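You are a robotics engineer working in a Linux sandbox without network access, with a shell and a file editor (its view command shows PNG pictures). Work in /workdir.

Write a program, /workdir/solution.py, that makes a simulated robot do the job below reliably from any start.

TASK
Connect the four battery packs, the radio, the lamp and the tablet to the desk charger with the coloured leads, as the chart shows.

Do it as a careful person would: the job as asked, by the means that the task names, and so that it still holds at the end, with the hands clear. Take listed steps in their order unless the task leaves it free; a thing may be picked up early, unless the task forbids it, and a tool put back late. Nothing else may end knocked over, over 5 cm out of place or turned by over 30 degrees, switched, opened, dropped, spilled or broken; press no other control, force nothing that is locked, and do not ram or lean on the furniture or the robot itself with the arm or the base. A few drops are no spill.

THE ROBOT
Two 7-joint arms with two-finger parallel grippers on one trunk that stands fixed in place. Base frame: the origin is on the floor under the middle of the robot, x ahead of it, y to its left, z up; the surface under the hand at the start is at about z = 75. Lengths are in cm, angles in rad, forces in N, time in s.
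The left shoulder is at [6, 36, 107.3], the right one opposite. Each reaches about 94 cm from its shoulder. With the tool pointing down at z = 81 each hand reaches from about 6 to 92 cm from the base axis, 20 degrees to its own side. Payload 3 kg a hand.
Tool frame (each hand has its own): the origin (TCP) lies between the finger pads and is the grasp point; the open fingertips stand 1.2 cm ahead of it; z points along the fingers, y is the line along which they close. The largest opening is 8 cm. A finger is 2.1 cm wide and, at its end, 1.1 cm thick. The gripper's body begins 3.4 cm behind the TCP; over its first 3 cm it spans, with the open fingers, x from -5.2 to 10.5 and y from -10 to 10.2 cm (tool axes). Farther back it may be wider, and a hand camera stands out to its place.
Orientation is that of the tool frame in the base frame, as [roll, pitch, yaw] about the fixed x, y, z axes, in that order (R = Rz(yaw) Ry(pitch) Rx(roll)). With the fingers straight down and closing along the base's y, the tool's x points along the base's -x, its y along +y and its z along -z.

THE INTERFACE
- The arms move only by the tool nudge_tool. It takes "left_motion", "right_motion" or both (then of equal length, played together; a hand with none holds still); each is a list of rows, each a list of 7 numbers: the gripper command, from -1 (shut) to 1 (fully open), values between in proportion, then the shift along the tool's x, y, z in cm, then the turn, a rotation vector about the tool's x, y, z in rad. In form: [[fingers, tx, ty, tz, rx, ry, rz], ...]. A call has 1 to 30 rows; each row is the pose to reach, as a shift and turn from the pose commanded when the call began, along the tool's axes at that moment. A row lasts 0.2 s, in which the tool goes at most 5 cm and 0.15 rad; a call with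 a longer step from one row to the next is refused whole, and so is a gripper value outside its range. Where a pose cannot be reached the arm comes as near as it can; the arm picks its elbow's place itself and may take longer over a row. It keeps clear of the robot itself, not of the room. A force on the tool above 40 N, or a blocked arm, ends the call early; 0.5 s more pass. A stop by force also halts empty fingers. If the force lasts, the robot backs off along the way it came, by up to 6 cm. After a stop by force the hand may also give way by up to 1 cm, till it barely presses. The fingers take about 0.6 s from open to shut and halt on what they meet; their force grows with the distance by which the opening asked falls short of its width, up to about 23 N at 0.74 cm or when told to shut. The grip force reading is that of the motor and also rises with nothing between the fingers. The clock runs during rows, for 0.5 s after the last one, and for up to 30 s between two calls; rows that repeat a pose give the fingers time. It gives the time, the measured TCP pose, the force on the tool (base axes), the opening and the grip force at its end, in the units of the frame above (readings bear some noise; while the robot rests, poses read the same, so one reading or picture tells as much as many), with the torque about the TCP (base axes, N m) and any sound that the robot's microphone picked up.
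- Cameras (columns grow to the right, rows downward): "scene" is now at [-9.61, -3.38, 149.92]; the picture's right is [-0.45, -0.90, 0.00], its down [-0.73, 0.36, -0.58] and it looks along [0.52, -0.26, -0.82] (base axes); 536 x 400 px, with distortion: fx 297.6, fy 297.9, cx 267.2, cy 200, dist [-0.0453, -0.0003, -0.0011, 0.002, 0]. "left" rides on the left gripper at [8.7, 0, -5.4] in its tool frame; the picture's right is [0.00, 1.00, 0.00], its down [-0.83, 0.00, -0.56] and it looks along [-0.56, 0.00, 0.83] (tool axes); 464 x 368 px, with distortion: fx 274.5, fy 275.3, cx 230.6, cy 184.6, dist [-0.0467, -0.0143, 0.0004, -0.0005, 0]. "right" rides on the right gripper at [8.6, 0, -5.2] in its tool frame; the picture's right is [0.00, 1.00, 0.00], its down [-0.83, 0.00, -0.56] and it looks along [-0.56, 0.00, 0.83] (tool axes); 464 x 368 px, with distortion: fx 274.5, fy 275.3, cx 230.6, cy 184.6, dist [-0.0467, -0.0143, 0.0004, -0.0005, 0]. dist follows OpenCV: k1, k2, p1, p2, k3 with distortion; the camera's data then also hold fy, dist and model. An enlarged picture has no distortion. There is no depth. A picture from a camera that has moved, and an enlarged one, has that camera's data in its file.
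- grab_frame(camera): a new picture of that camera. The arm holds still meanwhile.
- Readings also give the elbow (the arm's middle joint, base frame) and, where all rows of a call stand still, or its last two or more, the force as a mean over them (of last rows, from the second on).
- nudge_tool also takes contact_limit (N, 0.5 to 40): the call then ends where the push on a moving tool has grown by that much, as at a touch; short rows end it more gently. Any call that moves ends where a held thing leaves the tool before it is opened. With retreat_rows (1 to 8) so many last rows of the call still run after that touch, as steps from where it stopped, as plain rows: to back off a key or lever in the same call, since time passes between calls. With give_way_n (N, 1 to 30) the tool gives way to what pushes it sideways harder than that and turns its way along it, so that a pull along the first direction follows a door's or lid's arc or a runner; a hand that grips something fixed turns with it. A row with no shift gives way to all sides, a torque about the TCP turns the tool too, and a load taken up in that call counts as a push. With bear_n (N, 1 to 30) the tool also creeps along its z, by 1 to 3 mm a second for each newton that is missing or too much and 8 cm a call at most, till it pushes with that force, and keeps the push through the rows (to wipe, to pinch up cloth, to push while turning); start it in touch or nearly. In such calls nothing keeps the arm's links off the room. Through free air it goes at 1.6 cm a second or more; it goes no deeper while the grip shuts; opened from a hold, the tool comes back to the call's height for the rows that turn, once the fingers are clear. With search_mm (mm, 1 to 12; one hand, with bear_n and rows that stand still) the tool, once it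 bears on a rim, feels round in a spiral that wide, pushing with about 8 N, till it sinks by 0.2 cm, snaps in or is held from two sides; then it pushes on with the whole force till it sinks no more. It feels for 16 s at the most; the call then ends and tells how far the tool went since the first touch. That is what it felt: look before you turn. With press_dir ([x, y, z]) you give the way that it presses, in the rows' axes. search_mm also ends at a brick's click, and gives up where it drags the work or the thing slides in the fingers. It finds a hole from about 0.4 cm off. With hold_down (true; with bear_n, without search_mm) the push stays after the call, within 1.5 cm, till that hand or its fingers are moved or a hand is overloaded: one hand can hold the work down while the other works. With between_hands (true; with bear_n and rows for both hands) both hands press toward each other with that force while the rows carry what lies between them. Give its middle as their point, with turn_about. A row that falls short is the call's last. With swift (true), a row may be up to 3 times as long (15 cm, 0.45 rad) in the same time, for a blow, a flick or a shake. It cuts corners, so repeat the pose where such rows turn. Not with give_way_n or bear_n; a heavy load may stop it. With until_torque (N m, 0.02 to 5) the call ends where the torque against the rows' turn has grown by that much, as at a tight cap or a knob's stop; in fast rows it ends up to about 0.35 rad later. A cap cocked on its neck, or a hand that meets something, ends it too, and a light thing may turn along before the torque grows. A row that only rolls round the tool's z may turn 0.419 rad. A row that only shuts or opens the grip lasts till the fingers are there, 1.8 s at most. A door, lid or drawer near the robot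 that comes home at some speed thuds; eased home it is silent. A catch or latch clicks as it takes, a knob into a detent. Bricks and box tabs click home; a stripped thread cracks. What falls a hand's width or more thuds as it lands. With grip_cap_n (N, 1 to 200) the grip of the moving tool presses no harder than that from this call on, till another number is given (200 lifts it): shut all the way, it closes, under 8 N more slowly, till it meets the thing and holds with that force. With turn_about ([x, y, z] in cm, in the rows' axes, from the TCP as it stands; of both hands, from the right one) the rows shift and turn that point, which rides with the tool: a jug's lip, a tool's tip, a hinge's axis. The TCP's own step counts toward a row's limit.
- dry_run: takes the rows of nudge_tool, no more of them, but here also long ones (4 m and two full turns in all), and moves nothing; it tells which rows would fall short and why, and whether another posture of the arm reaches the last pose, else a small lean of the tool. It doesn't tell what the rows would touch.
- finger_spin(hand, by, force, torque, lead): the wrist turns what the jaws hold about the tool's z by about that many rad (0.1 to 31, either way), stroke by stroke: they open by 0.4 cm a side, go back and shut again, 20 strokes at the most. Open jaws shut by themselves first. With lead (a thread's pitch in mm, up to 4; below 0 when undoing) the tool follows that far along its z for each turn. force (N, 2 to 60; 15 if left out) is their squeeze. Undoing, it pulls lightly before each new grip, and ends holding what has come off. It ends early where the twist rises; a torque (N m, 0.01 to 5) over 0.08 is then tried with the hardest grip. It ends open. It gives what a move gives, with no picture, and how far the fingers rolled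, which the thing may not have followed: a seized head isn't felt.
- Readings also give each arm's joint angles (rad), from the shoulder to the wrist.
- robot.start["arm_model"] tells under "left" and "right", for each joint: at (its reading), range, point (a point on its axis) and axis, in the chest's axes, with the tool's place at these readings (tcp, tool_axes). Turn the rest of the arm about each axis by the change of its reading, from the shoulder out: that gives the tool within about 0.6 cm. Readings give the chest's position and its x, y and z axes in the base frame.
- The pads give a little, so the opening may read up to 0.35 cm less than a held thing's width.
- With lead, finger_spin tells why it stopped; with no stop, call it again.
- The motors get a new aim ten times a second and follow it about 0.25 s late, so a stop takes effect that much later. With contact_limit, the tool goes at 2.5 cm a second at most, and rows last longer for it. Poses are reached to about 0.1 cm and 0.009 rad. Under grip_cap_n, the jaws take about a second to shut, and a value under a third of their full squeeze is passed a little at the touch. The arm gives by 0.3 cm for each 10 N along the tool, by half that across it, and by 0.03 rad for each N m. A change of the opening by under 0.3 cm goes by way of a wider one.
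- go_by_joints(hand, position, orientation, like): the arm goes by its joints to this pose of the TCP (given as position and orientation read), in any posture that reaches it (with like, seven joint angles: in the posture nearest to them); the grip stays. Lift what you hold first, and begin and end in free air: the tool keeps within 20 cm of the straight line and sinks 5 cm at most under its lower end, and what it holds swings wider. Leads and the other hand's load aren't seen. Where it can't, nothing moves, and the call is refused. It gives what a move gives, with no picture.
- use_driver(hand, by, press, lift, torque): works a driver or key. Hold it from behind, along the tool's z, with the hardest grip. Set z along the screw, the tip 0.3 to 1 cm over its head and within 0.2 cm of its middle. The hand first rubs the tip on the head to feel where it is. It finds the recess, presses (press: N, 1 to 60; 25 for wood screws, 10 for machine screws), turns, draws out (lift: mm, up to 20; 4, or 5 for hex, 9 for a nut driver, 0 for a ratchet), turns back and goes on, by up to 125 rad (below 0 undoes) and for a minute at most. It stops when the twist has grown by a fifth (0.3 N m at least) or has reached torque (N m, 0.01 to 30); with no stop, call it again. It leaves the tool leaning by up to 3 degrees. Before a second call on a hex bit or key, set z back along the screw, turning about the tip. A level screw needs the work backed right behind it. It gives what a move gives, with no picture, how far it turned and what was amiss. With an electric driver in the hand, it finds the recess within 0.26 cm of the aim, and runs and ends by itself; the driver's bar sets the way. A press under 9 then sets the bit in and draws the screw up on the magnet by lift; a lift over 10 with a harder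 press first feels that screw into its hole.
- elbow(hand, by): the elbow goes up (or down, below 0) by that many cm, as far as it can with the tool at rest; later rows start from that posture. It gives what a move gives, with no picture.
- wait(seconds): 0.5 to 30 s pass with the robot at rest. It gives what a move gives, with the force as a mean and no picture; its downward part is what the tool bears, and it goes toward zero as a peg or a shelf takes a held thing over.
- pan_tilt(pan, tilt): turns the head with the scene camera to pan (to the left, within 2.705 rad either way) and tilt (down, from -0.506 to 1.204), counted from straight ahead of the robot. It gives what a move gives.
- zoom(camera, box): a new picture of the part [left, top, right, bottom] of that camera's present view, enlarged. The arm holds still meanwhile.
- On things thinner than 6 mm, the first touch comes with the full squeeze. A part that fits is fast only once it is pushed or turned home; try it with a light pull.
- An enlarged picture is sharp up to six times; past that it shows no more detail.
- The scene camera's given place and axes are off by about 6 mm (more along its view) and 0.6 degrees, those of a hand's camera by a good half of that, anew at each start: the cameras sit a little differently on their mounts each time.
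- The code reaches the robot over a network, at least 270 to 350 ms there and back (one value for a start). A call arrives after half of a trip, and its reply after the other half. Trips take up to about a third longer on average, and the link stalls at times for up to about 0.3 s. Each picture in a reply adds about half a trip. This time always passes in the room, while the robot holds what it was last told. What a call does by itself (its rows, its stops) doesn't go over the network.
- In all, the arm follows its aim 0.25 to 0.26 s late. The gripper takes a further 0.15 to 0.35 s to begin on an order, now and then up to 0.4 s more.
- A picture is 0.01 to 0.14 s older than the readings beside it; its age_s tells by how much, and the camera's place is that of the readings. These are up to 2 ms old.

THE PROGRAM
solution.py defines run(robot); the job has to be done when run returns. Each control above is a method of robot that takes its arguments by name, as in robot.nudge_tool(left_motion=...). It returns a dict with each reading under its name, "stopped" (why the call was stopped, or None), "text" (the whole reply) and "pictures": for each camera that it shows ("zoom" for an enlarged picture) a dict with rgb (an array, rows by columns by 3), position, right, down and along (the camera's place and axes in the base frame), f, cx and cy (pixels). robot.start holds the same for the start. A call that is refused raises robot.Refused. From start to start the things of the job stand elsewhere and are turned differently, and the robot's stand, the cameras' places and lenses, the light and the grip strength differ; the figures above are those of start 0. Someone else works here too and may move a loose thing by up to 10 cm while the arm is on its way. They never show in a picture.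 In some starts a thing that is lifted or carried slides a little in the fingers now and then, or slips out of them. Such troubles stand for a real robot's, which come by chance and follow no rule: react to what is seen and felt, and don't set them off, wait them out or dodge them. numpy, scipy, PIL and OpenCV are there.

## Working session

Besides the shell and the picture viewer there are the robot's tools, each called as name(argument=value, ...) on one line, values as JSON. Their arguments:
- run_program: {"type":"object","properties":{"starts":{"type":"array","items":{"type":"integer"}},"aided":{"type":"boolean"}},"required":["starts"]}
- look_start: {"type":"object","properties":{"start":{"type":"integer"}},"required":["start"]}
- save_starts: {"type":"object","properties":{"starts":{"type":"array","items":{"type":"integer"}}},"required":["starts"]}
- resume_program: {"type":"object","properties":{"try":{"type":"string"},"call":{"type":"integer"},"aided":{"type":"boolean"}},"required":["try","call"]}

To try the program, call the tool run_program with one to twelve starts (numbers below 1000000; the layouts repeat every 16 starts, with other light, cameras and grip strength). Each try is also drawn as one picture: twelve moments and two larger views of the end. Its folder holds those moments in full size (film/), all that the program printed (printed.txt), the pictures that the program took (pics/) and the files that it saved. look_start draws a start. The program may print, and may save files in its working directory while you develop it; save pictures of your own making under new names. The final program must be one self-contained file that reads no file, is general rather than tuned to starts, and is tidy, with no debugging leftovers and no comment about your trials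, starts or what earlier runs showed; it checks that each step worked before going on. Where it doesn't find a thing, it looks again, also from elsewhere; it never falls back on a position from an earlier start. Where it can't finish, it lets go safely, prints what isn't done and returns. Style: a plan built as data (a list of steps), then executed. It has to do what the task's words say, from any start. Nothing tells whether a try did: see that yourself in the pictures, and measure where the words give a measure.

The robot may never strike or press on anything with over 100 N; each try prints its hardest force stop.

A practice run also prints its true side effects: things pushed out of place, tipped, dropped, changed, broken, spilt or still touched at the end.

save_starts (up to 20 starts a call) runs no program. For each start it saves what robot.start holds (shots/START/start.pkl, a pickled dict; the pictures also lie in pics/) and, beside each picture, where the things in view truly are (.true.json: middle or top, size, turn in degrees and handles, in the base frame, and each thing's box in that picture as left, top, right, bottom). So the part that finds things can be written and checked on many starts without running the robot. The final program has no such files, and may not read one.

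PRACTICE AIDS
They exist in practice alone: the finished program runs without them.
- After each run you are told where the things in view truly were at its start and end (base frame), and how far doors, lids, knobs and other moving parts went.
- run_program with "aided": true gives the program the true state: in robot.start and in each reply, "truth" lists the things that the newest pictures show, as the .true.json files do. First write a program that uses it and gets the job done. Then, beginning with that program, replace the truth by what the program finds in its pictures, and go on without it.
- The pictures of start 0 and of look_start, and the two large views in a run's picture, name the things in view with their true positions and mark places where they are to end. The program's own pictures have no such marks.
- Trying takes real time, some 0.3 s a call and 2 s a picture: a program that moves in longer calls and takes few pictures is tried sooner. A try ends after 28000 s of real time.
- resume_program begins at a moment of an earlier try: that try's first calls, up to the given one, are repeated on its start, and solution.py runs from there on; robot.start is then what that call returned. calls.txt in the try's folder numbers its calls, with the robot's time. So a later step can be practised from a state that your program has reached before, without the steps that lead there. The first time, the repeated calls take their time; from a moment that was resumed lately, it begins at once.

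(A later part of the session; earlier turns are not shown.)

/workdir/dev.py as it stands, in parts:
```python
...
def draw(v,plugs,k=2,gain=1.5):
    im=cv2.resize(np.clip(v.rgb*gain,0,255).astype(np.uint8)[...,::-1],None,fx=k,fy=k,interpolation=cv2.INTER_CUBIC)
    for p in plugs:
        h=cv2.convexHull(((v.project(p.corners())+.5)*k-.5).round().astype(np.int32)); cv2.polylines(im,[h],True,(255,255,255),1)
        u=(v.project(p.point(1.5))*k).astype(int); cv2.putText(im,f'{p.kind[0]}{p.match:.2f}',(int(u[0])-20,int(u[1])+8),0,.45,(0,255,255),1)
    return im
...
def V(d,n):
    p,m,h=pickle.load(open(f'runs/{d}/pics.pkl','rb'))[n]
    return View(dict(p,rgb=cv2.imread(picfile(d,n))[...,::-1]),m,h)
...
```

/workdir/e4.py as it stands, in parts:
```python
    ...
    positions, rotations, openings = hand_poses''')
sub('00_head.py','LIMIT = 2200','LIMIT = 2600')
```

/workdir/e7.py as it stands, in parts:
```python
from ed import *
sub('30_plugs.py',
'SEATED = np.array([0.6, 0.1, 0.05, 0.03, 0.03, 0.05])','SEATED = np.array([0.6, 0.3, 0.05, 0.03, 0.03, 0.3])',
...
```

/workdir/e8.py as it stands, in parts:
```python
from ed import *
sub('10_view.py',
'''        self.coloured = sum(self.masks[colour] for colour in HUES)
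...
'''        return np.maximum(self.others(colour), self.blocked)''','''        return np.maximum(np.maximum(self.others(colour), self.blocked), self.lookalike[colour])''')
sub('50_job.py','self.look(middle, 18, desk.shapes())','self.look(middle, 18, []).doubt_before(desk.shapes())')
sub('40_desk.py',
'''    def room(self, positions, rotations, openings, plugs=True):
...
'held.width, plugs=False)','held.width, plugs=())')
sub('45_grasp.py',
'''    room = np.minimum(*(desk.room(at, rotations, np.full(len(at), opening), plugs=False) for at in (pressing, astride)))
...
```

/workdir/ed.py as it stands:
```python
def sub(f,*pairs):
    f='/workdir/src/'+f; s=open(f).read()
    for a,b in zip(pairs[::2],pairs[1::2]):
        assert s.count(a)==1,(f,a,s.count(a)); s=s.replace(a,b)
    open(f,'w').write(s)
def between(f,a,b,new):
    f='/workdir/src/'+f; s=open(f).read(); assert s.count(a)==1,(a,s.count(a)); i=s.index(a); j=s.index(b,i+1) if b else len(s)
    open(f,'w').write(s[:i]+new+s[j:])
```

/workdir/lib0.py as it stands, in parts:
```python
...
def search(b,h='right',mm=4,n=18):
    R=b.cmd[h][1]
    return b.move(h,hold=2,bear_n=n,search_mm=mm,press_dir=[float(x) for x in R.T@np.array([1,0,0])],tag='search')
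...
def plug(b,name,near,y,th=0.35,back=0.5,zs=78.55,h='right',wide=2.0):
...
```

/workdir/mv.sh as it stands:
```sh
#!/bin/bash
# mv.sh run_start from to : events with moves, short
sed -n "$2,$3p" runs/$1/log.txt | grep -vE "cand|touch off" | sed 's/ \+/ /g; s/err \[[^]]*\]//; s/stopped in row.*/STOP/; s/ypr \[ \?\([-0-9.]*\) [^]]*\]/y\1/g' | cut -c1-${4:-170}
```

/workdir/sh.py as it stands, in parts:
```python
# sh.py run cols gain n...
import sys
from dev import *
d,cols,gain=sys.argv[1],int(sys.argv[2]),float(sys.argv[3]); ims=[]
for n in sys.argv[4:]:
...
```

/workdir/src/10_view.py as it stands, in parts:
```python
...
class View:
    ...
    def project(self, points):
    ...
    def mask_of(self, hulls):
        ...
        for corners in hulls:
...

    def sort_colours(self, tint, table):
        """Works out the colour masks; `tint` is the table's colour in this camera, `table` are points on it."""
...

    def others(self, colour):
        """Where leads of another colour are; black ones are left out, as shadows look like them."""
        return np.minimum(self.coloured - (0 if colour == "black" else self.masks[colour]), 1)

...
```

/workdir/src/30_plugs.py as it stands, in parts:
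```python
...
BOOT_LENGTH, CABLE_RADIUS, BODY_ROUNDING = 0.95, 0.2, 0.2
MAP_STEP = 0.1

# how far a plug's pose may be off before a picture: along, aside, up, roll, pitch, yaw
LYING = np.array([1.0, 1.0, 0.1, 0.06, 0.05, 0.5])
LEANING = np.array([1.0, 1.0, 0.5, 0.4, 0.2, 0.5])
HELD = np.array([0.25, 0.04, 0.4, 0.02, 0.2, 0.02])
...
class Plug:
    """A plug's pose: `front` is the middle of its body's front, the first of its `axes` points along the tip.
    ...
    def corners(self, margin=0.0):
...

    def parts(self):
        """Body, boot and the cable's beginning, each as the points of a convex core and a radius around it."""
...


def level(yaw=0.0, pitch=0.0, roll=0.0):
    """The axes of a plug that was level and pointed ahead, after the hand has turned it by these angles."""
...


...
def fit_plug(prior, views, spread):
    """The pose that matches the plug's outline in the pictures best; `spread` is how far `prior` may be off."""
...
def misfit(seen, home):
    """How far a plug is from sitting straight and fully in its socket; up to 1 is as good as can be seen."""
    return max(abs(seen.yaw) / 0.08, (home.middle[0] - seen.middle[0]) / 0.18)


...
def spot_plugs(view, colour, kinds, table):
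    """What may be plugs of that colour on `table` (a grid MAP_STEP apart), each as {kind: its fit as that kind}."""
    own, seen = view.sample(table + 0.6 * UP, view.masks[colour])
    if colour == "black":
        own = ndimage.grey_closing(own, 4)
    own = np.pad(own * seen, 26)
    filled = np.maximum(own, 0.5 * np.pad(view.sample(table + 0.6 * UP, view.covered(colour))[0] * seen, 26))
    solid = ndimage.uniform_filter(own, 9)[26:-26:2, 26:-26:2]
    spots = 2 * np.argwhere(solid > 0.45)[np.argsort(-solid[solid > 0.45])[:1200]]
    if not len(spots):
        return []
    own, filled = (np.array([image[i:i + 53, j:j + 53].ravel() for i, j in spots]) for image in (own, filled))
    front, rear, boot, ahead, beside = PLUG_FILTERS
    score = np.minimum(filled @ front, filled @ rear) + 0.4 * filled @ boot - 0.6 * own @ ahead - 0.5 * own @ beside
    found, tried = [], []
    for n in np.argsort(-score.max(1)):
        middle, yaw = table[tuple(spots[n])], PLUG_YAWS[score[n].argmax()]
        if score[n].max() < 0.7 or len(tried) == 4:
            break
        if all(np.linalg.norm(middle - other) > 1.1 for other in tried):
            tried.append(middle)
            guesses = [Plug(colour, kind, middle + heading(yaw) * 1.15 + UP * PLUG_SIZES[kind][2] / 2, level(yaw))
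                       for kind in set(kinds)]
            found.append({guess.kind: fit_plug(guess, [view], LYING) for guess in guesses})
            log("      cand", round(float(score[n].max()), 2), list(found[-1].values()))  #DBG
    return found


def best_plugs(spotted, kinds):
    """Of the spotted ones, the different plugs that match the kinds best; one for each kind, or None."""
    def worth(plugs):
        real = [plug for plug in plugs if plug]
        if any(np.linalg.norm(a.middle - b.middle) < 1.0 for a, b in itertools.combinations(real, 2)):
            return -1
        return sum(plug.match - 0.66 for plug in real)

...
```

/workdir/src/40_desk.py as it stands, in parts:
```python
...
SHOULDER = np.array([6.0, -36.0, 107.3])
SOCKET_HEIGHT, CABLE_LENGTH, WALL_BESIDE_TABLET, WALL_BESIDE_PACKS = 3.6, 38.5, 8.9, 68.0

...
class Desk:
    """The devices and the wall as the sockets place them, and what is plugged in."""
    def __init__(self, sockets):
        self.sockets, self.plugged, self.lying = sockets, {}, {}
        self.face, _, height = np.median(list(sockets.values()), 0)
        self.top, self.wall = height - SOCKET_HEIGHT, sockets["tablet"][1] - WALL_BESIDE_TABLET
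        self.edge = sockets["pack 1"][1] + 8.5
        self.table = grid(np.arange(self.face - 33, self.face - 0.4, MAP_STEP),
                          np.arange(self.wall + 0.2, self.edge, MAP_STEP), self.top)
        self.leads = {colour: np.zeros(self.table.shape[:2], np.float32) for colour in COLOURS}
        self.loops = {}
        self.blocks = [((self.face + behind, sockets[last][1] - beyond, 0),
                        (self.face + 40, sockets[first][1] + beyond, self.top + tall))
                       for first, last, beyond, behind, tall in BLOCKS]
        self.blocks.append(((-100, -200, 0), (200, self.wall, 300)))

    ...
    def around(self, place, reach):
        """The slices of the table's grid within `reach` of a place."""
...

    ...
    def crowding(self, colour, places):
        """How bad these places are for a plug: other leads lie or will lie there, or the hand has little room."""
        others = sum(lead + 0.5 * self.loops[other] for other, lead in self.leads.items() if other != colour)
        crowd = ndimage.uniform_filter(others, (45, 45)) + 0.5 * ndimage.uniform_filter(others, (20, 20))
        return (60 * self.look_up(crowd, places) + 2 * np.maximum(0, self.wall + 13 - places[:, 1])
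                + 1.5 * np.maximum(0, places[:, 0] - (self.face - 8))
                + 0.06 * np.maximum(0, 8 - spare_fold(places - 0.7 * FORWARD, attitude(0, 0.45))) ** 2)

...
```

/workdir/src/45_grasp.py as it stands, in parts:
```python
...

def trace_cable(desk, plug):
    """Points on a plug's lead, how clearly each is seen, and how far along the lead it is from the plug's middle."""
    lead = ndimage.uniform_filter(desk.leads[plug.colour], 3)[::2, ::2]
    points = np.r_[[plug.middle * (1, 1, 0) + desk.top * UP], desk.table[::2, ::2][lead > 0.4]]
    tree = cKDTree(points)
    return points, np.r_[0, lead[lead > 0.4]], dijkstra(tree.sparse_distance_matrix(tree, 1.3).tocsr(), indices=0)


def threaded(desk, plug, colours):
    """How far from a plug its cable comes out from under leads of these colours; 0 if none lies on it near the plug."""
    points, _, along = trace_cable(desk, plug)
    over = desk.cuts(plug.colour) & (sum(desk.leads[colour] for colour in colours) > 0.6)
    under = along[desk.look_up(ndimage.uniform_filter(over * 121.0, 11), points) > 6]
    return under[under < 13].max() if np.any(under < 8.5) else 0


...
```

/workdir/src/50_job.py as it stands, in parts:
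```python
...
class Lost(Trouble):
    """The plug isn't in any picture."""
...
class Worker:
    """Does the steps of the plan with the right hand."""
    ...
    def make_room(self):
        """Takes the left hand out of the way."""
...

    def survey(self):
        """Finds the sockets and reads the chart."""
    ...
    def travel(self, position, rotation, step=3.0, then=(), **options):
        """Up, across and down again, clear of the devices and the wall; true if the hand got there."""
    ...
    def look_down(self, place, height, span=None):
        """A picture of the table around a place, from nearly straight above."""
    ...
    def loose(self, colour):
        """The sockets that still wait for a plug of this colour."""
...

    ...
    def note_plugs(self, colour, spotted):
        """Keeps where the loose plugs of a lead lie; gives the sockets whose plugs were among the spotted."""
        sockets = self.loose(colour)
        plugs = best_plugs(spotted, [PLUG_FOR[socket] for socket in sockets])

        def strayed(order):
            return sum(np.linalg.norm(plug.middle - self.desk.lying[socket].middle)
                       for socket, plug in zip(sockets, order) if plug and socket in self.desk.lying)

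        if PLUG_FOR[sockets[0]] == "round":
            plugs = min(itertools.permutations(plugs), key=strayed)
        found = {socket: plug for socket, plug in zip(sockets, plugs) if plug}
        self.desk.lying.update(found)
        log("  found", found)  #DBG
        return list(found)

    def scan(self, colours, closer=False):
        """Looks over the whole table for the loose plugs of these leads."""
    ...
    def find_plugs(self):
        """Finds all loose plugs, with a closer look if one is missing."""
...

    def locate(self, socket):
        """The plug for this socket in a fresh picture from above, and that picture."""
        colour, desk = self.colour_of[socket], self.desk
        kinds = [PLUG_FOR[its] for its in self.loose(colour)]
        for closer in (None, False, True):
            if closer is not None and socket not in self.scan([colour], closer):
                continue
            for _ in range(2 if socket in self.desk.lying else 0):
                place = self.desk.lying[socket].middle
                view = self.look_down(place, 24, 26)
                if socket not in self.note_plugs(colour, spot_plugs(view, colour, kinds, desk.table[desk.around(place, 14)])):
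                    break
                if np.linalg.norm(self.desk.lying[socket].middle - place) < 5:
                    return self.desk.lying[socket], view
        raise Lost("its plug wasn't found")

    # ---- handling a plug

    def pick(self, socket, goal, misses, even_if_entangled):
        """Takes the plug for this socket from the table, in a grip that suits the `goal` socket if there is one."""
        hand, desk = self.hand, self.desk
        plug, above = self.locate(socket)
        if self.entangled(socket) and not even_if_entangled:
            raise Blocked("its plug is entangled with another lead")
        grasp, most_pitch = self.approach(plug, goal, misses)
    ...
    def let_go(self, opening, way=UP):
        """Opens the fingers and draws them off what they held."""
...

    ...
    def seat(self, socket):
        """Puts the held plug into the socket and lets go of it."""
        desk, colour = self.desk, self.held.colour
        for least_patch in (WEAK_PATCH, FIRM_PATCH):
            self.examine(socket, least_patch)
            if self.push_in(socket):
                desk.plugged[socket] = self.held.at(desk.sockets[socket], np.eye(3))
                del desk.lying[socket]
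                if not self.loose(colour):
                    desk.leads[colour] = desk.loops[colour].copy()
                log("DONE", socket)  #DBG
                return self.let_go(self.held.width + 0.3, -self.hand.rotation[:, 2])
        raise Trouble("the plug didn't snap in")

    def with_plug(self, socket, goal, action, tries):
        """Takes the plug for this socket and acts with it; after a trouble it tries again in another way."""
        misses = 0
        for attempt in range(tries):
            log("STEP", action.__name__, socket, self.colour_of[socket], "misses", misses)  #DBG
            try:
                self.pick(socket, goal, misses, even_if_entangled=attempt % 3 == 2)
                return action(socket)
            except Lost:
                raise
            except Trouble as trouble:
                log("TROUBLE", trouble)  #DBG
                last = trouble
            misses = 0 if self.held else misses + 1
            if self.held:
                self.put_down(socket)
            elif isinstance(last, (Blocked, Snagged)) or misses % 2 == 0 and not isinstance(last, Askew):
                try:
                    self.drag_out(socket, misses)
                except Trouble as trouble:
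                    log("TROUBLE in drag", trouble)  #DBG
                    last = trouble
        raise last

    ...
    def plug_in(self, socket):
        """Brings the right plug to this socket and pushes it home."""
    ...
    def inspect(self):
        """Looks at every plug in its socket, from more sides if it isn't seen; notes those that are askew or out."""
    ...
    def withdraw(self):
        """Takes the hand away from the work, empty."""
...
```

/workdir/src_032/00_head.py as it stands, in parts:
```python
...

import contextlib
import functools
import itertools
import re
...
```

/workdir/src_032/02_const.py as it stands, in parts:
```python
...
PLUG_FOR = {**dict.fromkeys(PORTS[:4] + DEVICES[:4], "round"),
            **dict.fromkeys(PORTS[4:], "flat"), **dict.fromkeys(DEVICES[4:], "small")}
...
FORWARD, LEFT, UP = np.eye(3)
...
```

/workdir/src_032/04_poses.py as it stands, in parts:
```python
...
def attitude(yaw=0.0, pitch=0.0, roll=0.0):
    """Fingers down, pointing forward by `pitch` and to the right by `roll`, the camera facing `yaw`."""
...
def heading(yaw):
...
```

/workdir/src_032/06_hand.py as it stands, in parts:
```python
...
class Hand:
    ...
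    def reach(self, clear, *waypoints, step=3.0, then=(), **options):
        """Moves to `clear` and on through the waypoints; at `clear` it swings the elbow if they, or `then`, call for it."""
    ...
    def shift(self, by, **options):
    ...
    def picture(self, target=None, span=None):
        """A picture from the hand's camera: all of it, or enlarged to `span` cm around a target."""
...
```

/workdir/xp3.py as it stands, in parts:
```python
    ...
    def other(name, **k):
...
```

```bash
cd /workdir && cat > e9.py <<'EOF'
from ed import *
sub('00_head.py','import contextlib\n','import contextlib\nimport copy\n')
sub('10_view.py','''    def others(self, colour):''','''    def without(self, plug):
        """A copy of this view in which that plug is hidden."""
        view = copy.copy(self)
        view.blocked = np.maximum(self.blocked, self.mask_of([plug.corners(), plug.parts()[1][0]]))
        return view

    def others(self, colour):''')
sub('30_plugs.py','''            log("      cand", round(float(score[n].max()), 2), list(found[-1].values()))  #DBG
    return found
''','''            log("      cand", round(float(score[n].max()), 2), list(found[-1].values()))  #DBG
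    neighbours = [max(fits.values(), key=lambda plug: plug.match) for fits in found]
    return [{kind: fit_beside(plug, neighbours, view) for kind, plug in fits.items()} for fits in found]


def fit_beside(plug, neighbours, view):
    """The plug fitted anew, if it matches better once a plug that may lie against it is left out of the picture."""
    near = [other for other in neighbours if plug.match < 0.8 and other.match > 0.55
            and plug.width < np.linalg.norm(other.middle - plug.middle) < plug.length + 0.5]
    return max([plug] + [fit_plug(plug, [view.without(other)], LYING) for other in near], key=lambda plug: plug.match)
''')
sub('40_desk.py','self.face - 33,','self.face - TABLE_DEPTH,','SOCKET_HEIGHT, CABLE_LENGTH, WALL_BESIDE_TABLET, WALL_BESIDE_PACKS = 3.6, 38.5, 8.9, 68.0','SOCKET_HEIGHT, CABLE_LENGTH, TABLE_DEPTH, WALL_BESIDE_TABLET, WALL_BESIDE_PACKS = 3.6, 38.5, 31.0, 8.9, 68.0')
EOF
python e9.py; cat > t47.py <<'EOF'
from dev import *
log=lambda *a:None
def go(d,ns,colour,kinds):
    tint=pickle.load(open(f'runs/{d}/tint.pkl','rb')); desk=Desk(pickle.load(open(f'runs/{d}/desk.pkl','rb'))[1]); ims=[]
    for n in ns:
        v=V(d,n).sort_colours(tint,desk.table[::5,::5])
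        sp=spot_plugs(v,colour,kinds,desk.table); b=[p for p in best_plugs(sp,kinds) if p]
        print(n,[(p.middle[:2].round(1).tolist(),round(p.yaw,1),round(p.match,2)) for f in sp for p in f.values()])
        if b:
            u=v.project(b[0].middle).astype(int)*3; im=np.pad(draw(v,b,3),((150,150),(150,150),(0,0)))[u[1]:u[1]+300,u[0]:u[0]+300]; ims.append(im if im.shape[:2]==(300,300) else np.zeros((300,300,3),np.uint8))
    return ims
np.set_printoptions(legacy='1.25')
ims=go('034_start250',(105,106,107,108,110),'black',['round']*2)+go('033_start238',(67,68,71,72,75,78),'yellow',['round']*2)
while len(ims)%5: ims.append(ims[0]*0)
cv2.imwrite('m.png',np.vstack([np.hstack(ims[i:i+5]) for i in range(0,len(ims),5)]))
EOF
python t47.py
```

```text
105 [([44.6, 16.2], 0.9, 0.76), ([43.1, 17.2], 1.4, 0.85), ([44.6, 16.2], 1.0, 0.84), ([43.6, 15.1], -2.3, 0.66)]
106 [([44.3, 16.0], 0.9, 0.76), ([44.5, 16.2], 1.0, 0.87), ([43.0, 17.2], 1.5, 0.87), ([43.5, 15.1], -2.4, 0.71)]
107 [([43.3, 15.7], 1.4, 0.63), ([43.9, 15.5], -2.2, 0.64), ([43.6, 16.1], -3.1, 0.65), ([44.3, 16.1], 0.7, 0.68)]
108 [([48.1, 1.2], 2.1, 0.43), ([60.6, -33.8], 1.4, 0.37), ([60.0, -26.6], 1.5, 0.53)]
110 [([43.8, 16.2], 1.1, 0.61), ([44.3, 16.4], -1.1, 0.64), ([43.8, 15.3], -2.6, 0.67), ([43.4, 17.1], 1.3, 0.69)]
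67 []
68 []
71 []
72 []
75 [([42.3, 12.4], 0.7, 0.71), ([42.5, 11.9], 1.1, 0.59), ([37.6, 8.2], 0.3, 0.48), ([42.2, 11.7], 3.0, 0.6)]
78 [([42.3, 12.3], 0.8, 0.73), ([42.5, 11.8], 1.0, 0.64), ([42.1, 11.7], -3.0, 0.64), ([37.5, 8.2], 0.4, 0.54)]
```

View /workdir/m.png

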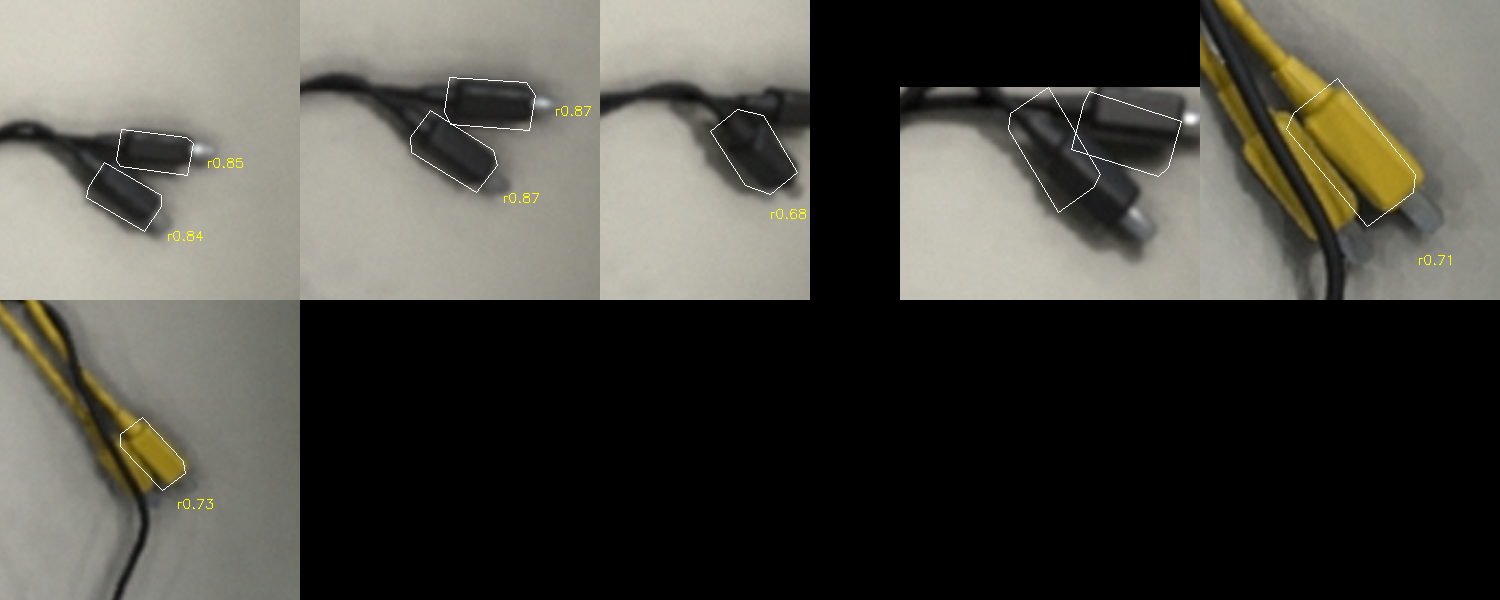

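```bash
cd /workdir && cat > e9.py <<'EOF'
from ed import *
sub('30_plugs.py','''    return max(abs(seen.yaw) / 0.08, (home.middle[0] - seen.middle[0]) / 0.18)''',
'''    return max(abs(seen.yaw) / 0.08, (home.middle[0] + SEEMS_DEEPER[home.kind] - seen.middle[0]) / 0.15)''',
'MAP_STEP = 0.1\n','''MAP_STEP = 0.1

# how much deeper than it is a plug seems to sit in its socket, as the face hides or adds to its outline
SEEMS_DEEPER = {"round": 0.12, "flat": -0.02, "small": -0.02}
''')
sub('45_grasp.py','def trace_cable(desk, plug):','def trace_cable(desk, plug, widest_gap=1.3):','sparse_distance_matrix(tree, 1.3)','sparse_distance_matrix(tree, widest_gap)',
'def threaded(','''def guess_plug(desk, other, kind):
    """Where a plug that isn't seen may be: as far as its lead can be followed from its `other` plug. None if not far."""
    points, _, along = trace_cable(desk, other, 3.0)
    along[np.isinf(along)] = 0
    if along.max() < 10:
        return None
    end, before = points[along.argmax()], points[np.abs(along.max() - 3 - along).argmin()]
    yaw = np.arctan2(end[1] - before[1], end[0] - before[0])
    return Plug(other.colour, kind, end + heading(yaw), level(yaw))


def threaded(''')
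sub('40_desk.py','''                + 1.5 * np.maximum(0, places[:, 0] - (self.face - 8))
''','''                + 1.5 * np.maximum(0, np.abs(self.face - 16.5 - places[:, 0]) - 8.5)
''','other leads lie or will lie there, or the hand has little room','other leads lie or will lie there, or there is little room')
sub('50_job.py','''            return sum(np.linalg.norm(plug.middle - self.desk.lying[socket].middle)
                       for socket, plug in zip(sockets, order) if plug and socket in self.desk.lying)
''','''            return sum(np.linalg.norm(plug.middle - lying[socket].middle) if socket in lying else 10
                       for socket, plug in zip(sockets, order) if plug)
''','''        sockets = self.loose(colour)
        plugs = best_plugs''','''        sockets, lying = self.loose(colour), self.desk.lying
        plugs = best_plugs''','        self.desk.lying.update(found)','        lying.update(found)',
'return self.let_go(self.held.width + 0.3, -self.hand.rotation[:, 2])','return self.let_go(max(self.held.width, self.hand.width + 0.1) + 0.3, -self.hand.rotation[:, 2])')
between('50_job.py','    def locate(self, socket):','    # ---- handling a plug','''    def search(self, socket, closer):
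        """Scans the table for the plug for this socket; true if it is seen, or a round one that serves as well."""
        seen = self.scan([self.colour_of[socket]], closer)
        if seen and socket not in seen and PLUG_FOR[socket] == "round":
            self.desk.lying[socket] = self.desk.lying.pop(seen[0])
            return True
        return socket in seen

    def locate(self, socket):
        """The plug for this socket in a fresh picture from above, and that picture."""
        colour, desk = self.colour_of[socket], self.desk
        kinds = [PLUG_FOR[its] for its in self.loose(colour)]
        for closer in (None, False, True):
            if closer is not None and not self.search(socket, closer):
                continue
            for _ in range(2 if socket in desk.lying else 0):
                place = desk.lying[socket].middle
                view = self.look_down(place, 24, 26)
                if socket not in self.note_plugs(colour, spot_plugs(view, colour, kinds, desk.table[desk.around(place, 14)])):
                    break
                if np.linalg.norm(desk.lying[socket].middle - place) < 5:
                    return desk.lying[socket], view
        raise Lost("its plug wasn't found")

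    def suspect(self, socket):
        """Takes the plug for this socket to lie where its lead is last seen; true if the lead is seen at all."""
        desk, partner = self.desk, self.partner[socket]
        other = desk.plugged.get(partner) or desk.lying.get(partner)
        guess = other and guess_plug(desk, other, PLUG_FOR[socket])
        log("GUESS", guess)  #DBG
        if guess:
            desk.lying[socket] = guess
        return bool(guess)

''')
sub('50_job.py','''            except Lost:
                raise
            except Trouble as trouble:
                log("TROUBLE", trouble)  #DBG
                last = trouble
''','''            except Trouble as trouble:
                log("TROUBLE", trouble)  #DBG
                last = trouble
            if isinstance(last, Lost) and not (goal and self.suspect(socket)):
                break
''','isinstance(last, (Blocked, Snagged)) or','isinstance(last, (Blocked, Snagged, Lost)) or')
EOF
python e9.py; cat > xp6.py <<'EOF'
def run(robot):
    w = Worker(robot); w.make_room(); w.survey(); w.find_plugs(); desk, hand = w.desk, w.hand
    w.order = ("purple",)
    w.plug_in("port B")
    w.pick("radio", None, 0, True)
    goal = np.array([desk.face - 34.0, desk.sockets["port B"][1] - 12 * (desk.face > 65) + 12 * (desk.face < 65), desk.top + 3])
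    w.travel(goal + 5 * UP + 6 * FORWARD, attitude(0, 0), step=2.0)
    hand.reach(hand.aim, (goal + 3 * UP, attitude(1.5 * (1 if desk.face < 65 else -1), 0)), goal - 1.3 * UP, step=1.5, contact_limit=3)
    w.let_go(3)
    log("=========== released")
    hand.shift(8 * UP)
    try:
        w.plug_in("radio")
    except Trouble as t:
        print("failed", t)
    w.inspect(); print(list(desk.plugged), w.askew); w.withdraw()
EOF
python build.py xp6.py
```

```text
2031 lines
```

run_program(starts=[2,5])

```text
start 2: the program ran to its end; ended at 591 s after 251 calls; force stops 0; side effects: none; picture: runs/035_start2/film.png
truly, at the start (base frame, cm): yellow charging lead middle [48.9, 5.9, 75.2]; yellow barrel plug middle [60.7, 9.4, 75.5], turned -85.0 degrees; yellow barrel plug middle [61.1, 4.6, 75.5], turned -85.0 degrees; black charging lead middle [56.6, 0.9, 75.2]; black barrel plug middle [69.1, 2.8, 75.5], turned -106.0 degrees; black barrel plug middle [67.8, -1.9, 75.5], turned -106.0 degrees; red charging lead middle [57.1, -18.4, 75.2]; red barrel plug middle [66.8, -10.9, 75.5], turned -64.0 degrees; red barrel plug middle [69.0, -15.2, 75.5], turned -64.0 degrees; blue charging lead middle [56.5, -33.5, 75.6]; blue barrel plug middle [66.7, -26.7, 75.5], turned -72.0 degrees; blue barrel plug middle [68.2, -31.3, 75.5], turned -72.0 degrees; green charging lead middle [50.0, -29.6, 75.2]; green flat plug middle [61.7, -33.3, 75.4], turned -118.0 degrees; green small plug middle [59.3, -37.4, 75.4], turned -118.0 degrees; orange charging lead middle [45.2, -42.3, 75.2]
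truly, at the end (base frame, cm): yellow charging lead middle [48.9, 5.9, 75.2]; yellow barrel plug middle [60.7, 9.4, 75.5], turned -85.0 degrees; yellow barrel plug middle [61.1, 4.6, 75.5], turned -85.0 degrees; black charging lead middle [56.6, 0.9, 75.2]; black barrel plug middle [69.1, 2.8, 75.5], turned -106.0 degrees; black barrel plug middle [67.8, -1.9, 75.5], turned -106.0 degrees; red charging lead middle [57.1, -18.4, 75.2]; red barrel plug middle [66.8, -10.9, 75.5], turned -64.0 degrees; red barrel plug middle [69.0, -15.2, 75.5], turned -64.0 degrees; blue charging lead middle [56.5, -33.5, 75.6]; blue barrel plug middle [66.7, -26.7, 75.5], turned -72.0 degrees; blue barrel plug middle [68.2, -31.3, 75.5], turned -72.0 degrees; green charging lead middle [50.4, -28.9, 75.2]; green flat plug middle [61.7, -33.2, 75.4], turned -123.0 degrees; green small plug middle [59.3, -37.4, 75.4], turned -118.0 degrees; orange charging lead middle [45.2, -42.0, 75.2]
failed its plug wasn't found
['port B'] {}

start 5: the program crashed; ended at 224 s after 90 calls; force stops 0; side effects: cs purple lead b is still touched; picture: runs/035_start5/film.png
truly, at the start (base frame, cm): yellow charging lead middle [33.9, -7.7, 75.2]; yellow barrel plug middle [46.2, -8.1, 75.6], turned -106.0 degrees; yellow barrel plug middle [45.0, -13.0, 75.6], turned -99.0 degrees; black charging lead middle [47.1, -8.5, 75.2]; black barrel plug middle [58.5, -3.6, 75.5], turned -78.0 degrees; black barrel plug middle [59.4, -8.3, 75.5], turned -78.0 degrees; red charging lead middle [45.7, -16.5, 75.2]; red barrel plug middle [57.7, -13.8, 75.5], turned -89.0 degrees; red barrel plug middle [57.8, -18.6, 75.5], turned -89.0 degrees; blue charging lead middle [40.7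, -25.0, 75.2]; blue barrel plug middle [52.4, -28.8, 75.5], turned -120.0 degrees; blue barrel plug middle [50.0, -33.0, 75.5], turned -120.0 degrees; green charging lead middle [41.6, -48.5, 75.2]; green flat plug middle [52.2, -42.2, 75.4], turned -70.0 degrees; green small plug middle [53.7, -46.7, 75.4], turned -70.0 degrees; orange charging lead middle [46.1, -56.1, 75.2]
truly, at the end (base frame, cm): yellow charging lead middle [33.9, -7.7, 75.2]; yellow barrel plug middle [46.2, -8.1, 75.6], turned -106.0 degrees; yellow barrel plug middle [45.0, -13.0, 75.6], turned -99.0 degrees; black charging lead middle [47.1, -8.5, 75.2]; black barrel plug middle [58.5, -3.6, 75.5], turned -78.0 degrees; black barrel plug middle [59.4, -8.3, 75.5], turned -78.0 degrees; red charging lead middle [45.7, -16.5, 75.2]; red barrel plug middle [57.7, -13.8, 75.5], turned -89.0 degrees; red barrel plug middle [57.8, -18.6, 75.5], turned -89.0 degrees; blue charging lead middle [40.7, -24.9, 75.2]; blue barrel plug middle [52.4, -28.8, 75.5], turned -120.0 degrees; blue barrel plug middle [50.0, -33.0, 75.5], turned -120.0 degrees; green charging lead middle [41.4, -47.7, 75.2]; green flat plug middle [52.2, -42.2, 75.4], turned -71.0 degrees; green small plug middle [53.7, -46.7, 75.4], turned -71.0 degrees; orange charging lead middle [45.6, -53.5, 75.2]
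Traceback (most recent call last):
  File "solution.py", line 2023, in run
    hand.reach(hand.aim, (goal + 3 * UP, attitude(1.5 * (1 if desk.face < 65 else -1), 0)), goal - 1.3 * UP, step=1.5, contact_limit=3)
    ~~~~~~~~~~^^^^^^^^^^^^^^^^^^^^^^^^^^^^^^^^^^^^^^^^^^^^^^^^^^^^^^^^^^^^^^^^^^^^^^^^^^^^^^^^^^^^^^^^^^^^^^^^^^^^^^^^^^^^^^^^^^^^^^^^^
  File "solution.py", line 261, in reach
    raise Awkward("the arm can't get there clear of the wall and of itself")
<run_path>.Awkward: the arm can't get there clear of the wall and of itself
```

```bash
cd /workdir && n=$(grep -n released runs/035_start2/log.txt | cut -d: -f1); ./mv.sh 035_start2 $n 2000 150 | grep -E "STEP|GUESS|TROUBLE|drag|PIC|found" | cut -c1-110 | awk '/PIC/{p=$2; next} {print "p"p, $0}' | head -60;  grep "grasp purple cable" runs/035_start2/log.txt | head -20 | sed 's/ \+/ /g' | cut -c1-140
```

```text
p STEP deliver radio purple misses 0
p26  found {}
p29  found {}
p37  found {}
p37 TROUBLE its plug wasn't found
p37 GUESS purple small [ 39.61 -32.25 74.98] y-2.59 m0.00
p38  drag 0.0 4 [ 44.21 -29.92 76.28] -> [ 48.46 -51.02 74.98] -0.98 6.9
p38  353s drag_out [ 45.62 -36.56 77.4 ] [ 0.22 -0. 0. ]  F [1.9, 1.0, -1.4] w 0.17 q [1.5, 1.0, -1.2, 2.6, 1.5, 0
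p38  355s drag_out [ 45.58 -36.52 76.65] [ 0.22 -0. -0. ]  F [0.3, 0.9, 0.6] w 0.17 q [1.4, 1.0, -1.2, 2.6, 1.6, 0
p38 STEP deliver radio purple misses 1
p39  found {}
p42  found {}
p50  found {}
p50 TROUBLE its plug wasn't found
p50 GUESS purple small [ 51.14 -30.52 74.98] y-2.74 m0.00
p51  drag 0.0 9 [ 44.46 -33.14 76.28] -> [ 42.46 -21.02 74.98] -0.75 3.3
p51  437s drag_out [ 42.56 -21.5 77.43] [-0.69 0. -0. ]  F [2.3, 0.1, 0.3] w 0.23 q [1.8, 1.0, -1.2, 2.6, 1.5, 0.9
p51  439s drag_out [ 42.56 -21.52 76.73] [-0.69 0. 0. ]  F [1.9, -0.9, -0.1] w 0.23 q [1.8, 1.0, -1.1, 2.6, 1.5, 0
p51 STEP deliver radio purple misses 2
p52  found {}
p55  found {}
p63  found {}
p63 TROUBLE its plug wasn't found
p63 GUESS purple small [ 39.54 -21.72 74.98] y-2.74 m0.00
p64  drag 0.0 7 [ 47.16 -20.63 76.28] -> [50.46 -1.02 74.98] 1.12 7.4
p64  520s drag_out [ 47.83 -17.25 77.48] [ 0.34 -0. -0.01]  F [2.3, -0.6, 0.1] w 0.17 q [1.7, 1.0, -1.1, 2.4, 1.4,
p64  522s drag_out [ 47.79 -17.28 76.67] [ 0.35 -0. -0.01]  F [1.6, 0.1, -0.4] w 0.17 q [1.7, 1.0, -1.1, 2.4, 1.4,
p64 STEP deliver radio purple misses 3
p65  found {}
p68  found {}
p76  found {}
p76 TROUBLE its plug wasn't found
p76 GUESS None
 grasp purple cable [ 45.39 -29.17 75.18] ypr [0.57 0. 0. ] m0.00 ([0.2, 0.0, 0.0, 1.4, 0.0, 1.2, 0.0], 1.26)
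 grasp purple cable [ 46.26 -28.56 75.18] ypr [0.58 0. 0. ] m0.00 ([0.0, 0.3, 0.0, 1.4, 0.0, 1.2, -0.3], 4.26)
 grasp purple cable [ 47.27 -28.05 75.18] ypr [0.51 0. 0. ] m0.00 ([0.0, 0.3, 0.0, 1.4, 0.0, 1.2, 0.3], 3.85)
 grasp purple cable [ 48.17 -27.76 75.18] ypr [0.41 0. 0. ] m0.00 ([0.0, 0.3, 0.0, 1.4, 0.0, 1.2, 0.3], 2.22)
 grasp purple cable [ 49.2 -27.52 75.18] ypr [0.3 0. 0. ] m0.00 ([0.0, 0.0, 0.0, 1.4, 0.0, 1.2, 0.0], 1.6)
 grasp purple cable [ 50.03 -27.41 75.18] ypr [0.23 0. 0. ] m0.00 ([0.0, 0.0, 0.0, 1.4, 0.0, 1.2, 0.0], 1.8)
 grasp purple cable [ 51. -27.3 75.18] ypr [0.17 0. 0. ] m0.00 ([0.0, 0.0, 0.0, 1.4, 0.0, 1.2, -0.3], 2.19)
 grasp purple cable [ 52.26 -27.31 75.18] ypr [0.05 0. 0. ] m0.00 ([0.0, 0.0, 0.0, 1.4, 0.0, 1.2, -0.3], 3.83)
 grasp purple cable [ 53.1 -27.47 75.18] ypr [-0.05 0. 0. ] m0.00 ([0.0, 0.3, 0.0, 1.4, 0.0, 1.2, 0.3], 4.72)
 grasp purple cable [ 54.24 -27.71 75.18] ypr [-0.13 0. 0. ] m0.00 ([0.0, 0.0, 0.0, 1.4, 0.0, 1.2, -0.3], 4.46)
 grasp purple cable [ 54.98 -27.67 75.18] ypr [-0.05 0. 0. ] m0.00 ([0.0, 0.3, 0.0, 1.4, 0.0, 1.2, 0.3], 4.21)
 grasp purple cable [ 56.26 -27.63 75.18] ypr [-0. 0. 0.] m0.00 ([0.0, 0.0, 0.0, 1.4, 0.0, 1.2, 0.3], 5.39)
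 grasp purple cable [ 57.26 -27.63 75.18] ypr [-0. 0. 0.] m0.00 ([0.0, 0.3, 0.0, 1.4, 0.0, 1.2, 0.3], 5.6)
 grasp purple cable [ 58.25 -27.37 75.18] ypr [0.13 0. 0. ] m0.00 ([0.0, 0.3, 0.0, 1.4, 0.0, 1.2, 0.3], 5.8)
 grasp purple cable [ 58.85 -27.32 75.18] ypr [0.13 0. 0. ] m0.00 ([0.0, 0.3, 0.0, 1.4, 0.0, 1.2, 0.0], 6.11)
 grasp purple cable [ 60.27 -27.17 75.18] ypr [0.12 0. 0. ] m0.00 ([0.0, 0.3, 0.0, 1.4, 0.0, 1.2, 0.0], 6.27)
 grasp purple cable [ 60.86 -27.08 75.18] ypr [0.15 0. 0. ] m0.00 ([0.0, 0.3, 0.0, 1.4, 0.0, 1.2, 0.0], 6.48)
 grasp purple cable [ 61.99 -26.9 75.18] ypr [0.15 0. 0. ] m0.00 ([0.0, 0.3, 0.0, 1.4, 0.0, 1.2, 0.0], 6.93)
 grasp purple cable [ 62.75 -26.73 75.18] ypr [0.17 0. 0. ] m0.00 ([0.0, 0.3, 0.0, 1.4, 0.0, 1.2, 0.0], 7.06)
 grasp purple cable [ 57.29 -28.56 75.18] ypr [0.21 0. 0. ] m0.00 ([0.0, 0.3, 0.0, 1.4, 0.0, 1.2, -0.3], 4.7)
```

```bash
cd /workdir && python sh.py 035_start2 3 1.3 28 38 39 51 64 67; grep -n "drag_out\|close_on" runs/035_start2/log.txt | sed 's/ \+/ /g; s/q \[[^]]*\]//' | cut -c1-230 | tail -12
```

```text
287: 342s close_on [ 44.24 -29.94 77.75] [ 0.77 -0. -0. ] err [ 0.03 -0.02 0.04] F [0.0, 0.4, 0.1] w 2.07  
291: 349s close_on [ 44.25 -29.91 76.19] [ 0.77 0. -0. ] err [ 0.04 0.01 -0.02] F [-0.2, 0.1, 0.3] w 0.17  
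292: 353s drag_out [ 45.62 -36.56 77.4 ] [ 0.22 -0. 0. ] err [-2.84 14.46 -0.08] F [1.9, 1.0, -1.4] w 0.17  stopped in row 9 (right hand): the force on the tool changed by as much as was asked; the commanded pose now l 
293: 355s drag_out [ 45.58 -36.52 76.65] [ 0.22 -0. -0. ] err [-0.04 0.04 0.05] F [0.3, 0.9, 0.6] w 0.17  
374: 424s close_on [ 44.4 -33.08 77.78] [ 0.42 0. -0.01] err [-0.06 0.06 0.07] F [-0.2, -0.5, -0.3] w 1.6  
378: 430s close_on [ 44.54 -33.13 76.22] [0.43 0. 0. ] err [0. 0. 0.] F [-0.8, 0.2, 0.2] w 0.23  
379: 437s drag_out [ 42.56 -21.5 77.43] [-0.69 0. -0. ] err [ 0.1 -0.48 -0.05] F [2.3, 0.1, 0.3] w 0.23  stopped in row 15 (right hand): the force on the tool changed by as much as was asked; the commanded pose now 
380: 439s drag_out [ 42.56 -21.52 76.73] [-0.69 0. 0. ] err [ 0. -0.02 0.1 ] F [1.9, -0.9, -0.1] w 0.23  
459: 511s close_on [ 47.15 -20.61 77.75] [ 0.16 -0. 0. ] err [-0.01 0.02 0.04] F [0.0, 0.5, -0.1] w 1.62  
463: 517s close_on [ 47.22 -20.54 76.22] [ 0.16 -0. -0. ] err [0.06 0.09 0.01] F [0.1, 1.1, -0.9] w 0.17  
464: 520s drag_out [ 47.83 -17.25 77.48] [ 0.34 -0. -0.01] err [ -2.63 -16.23 -0. ] F [2.3, -0.6, 0.1] w 0.17  stopped in row 6 (right hand): the force on the tool changed by as much as was asked; the commanded pose now l 
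465: 522s drag_out [ 47.79 -17.28 76.67] [ 0.35 -0. -0.01] err [-0.04 -0.03 -0.01] F [1.6, 0.1, -0.4] w 0.17  
```

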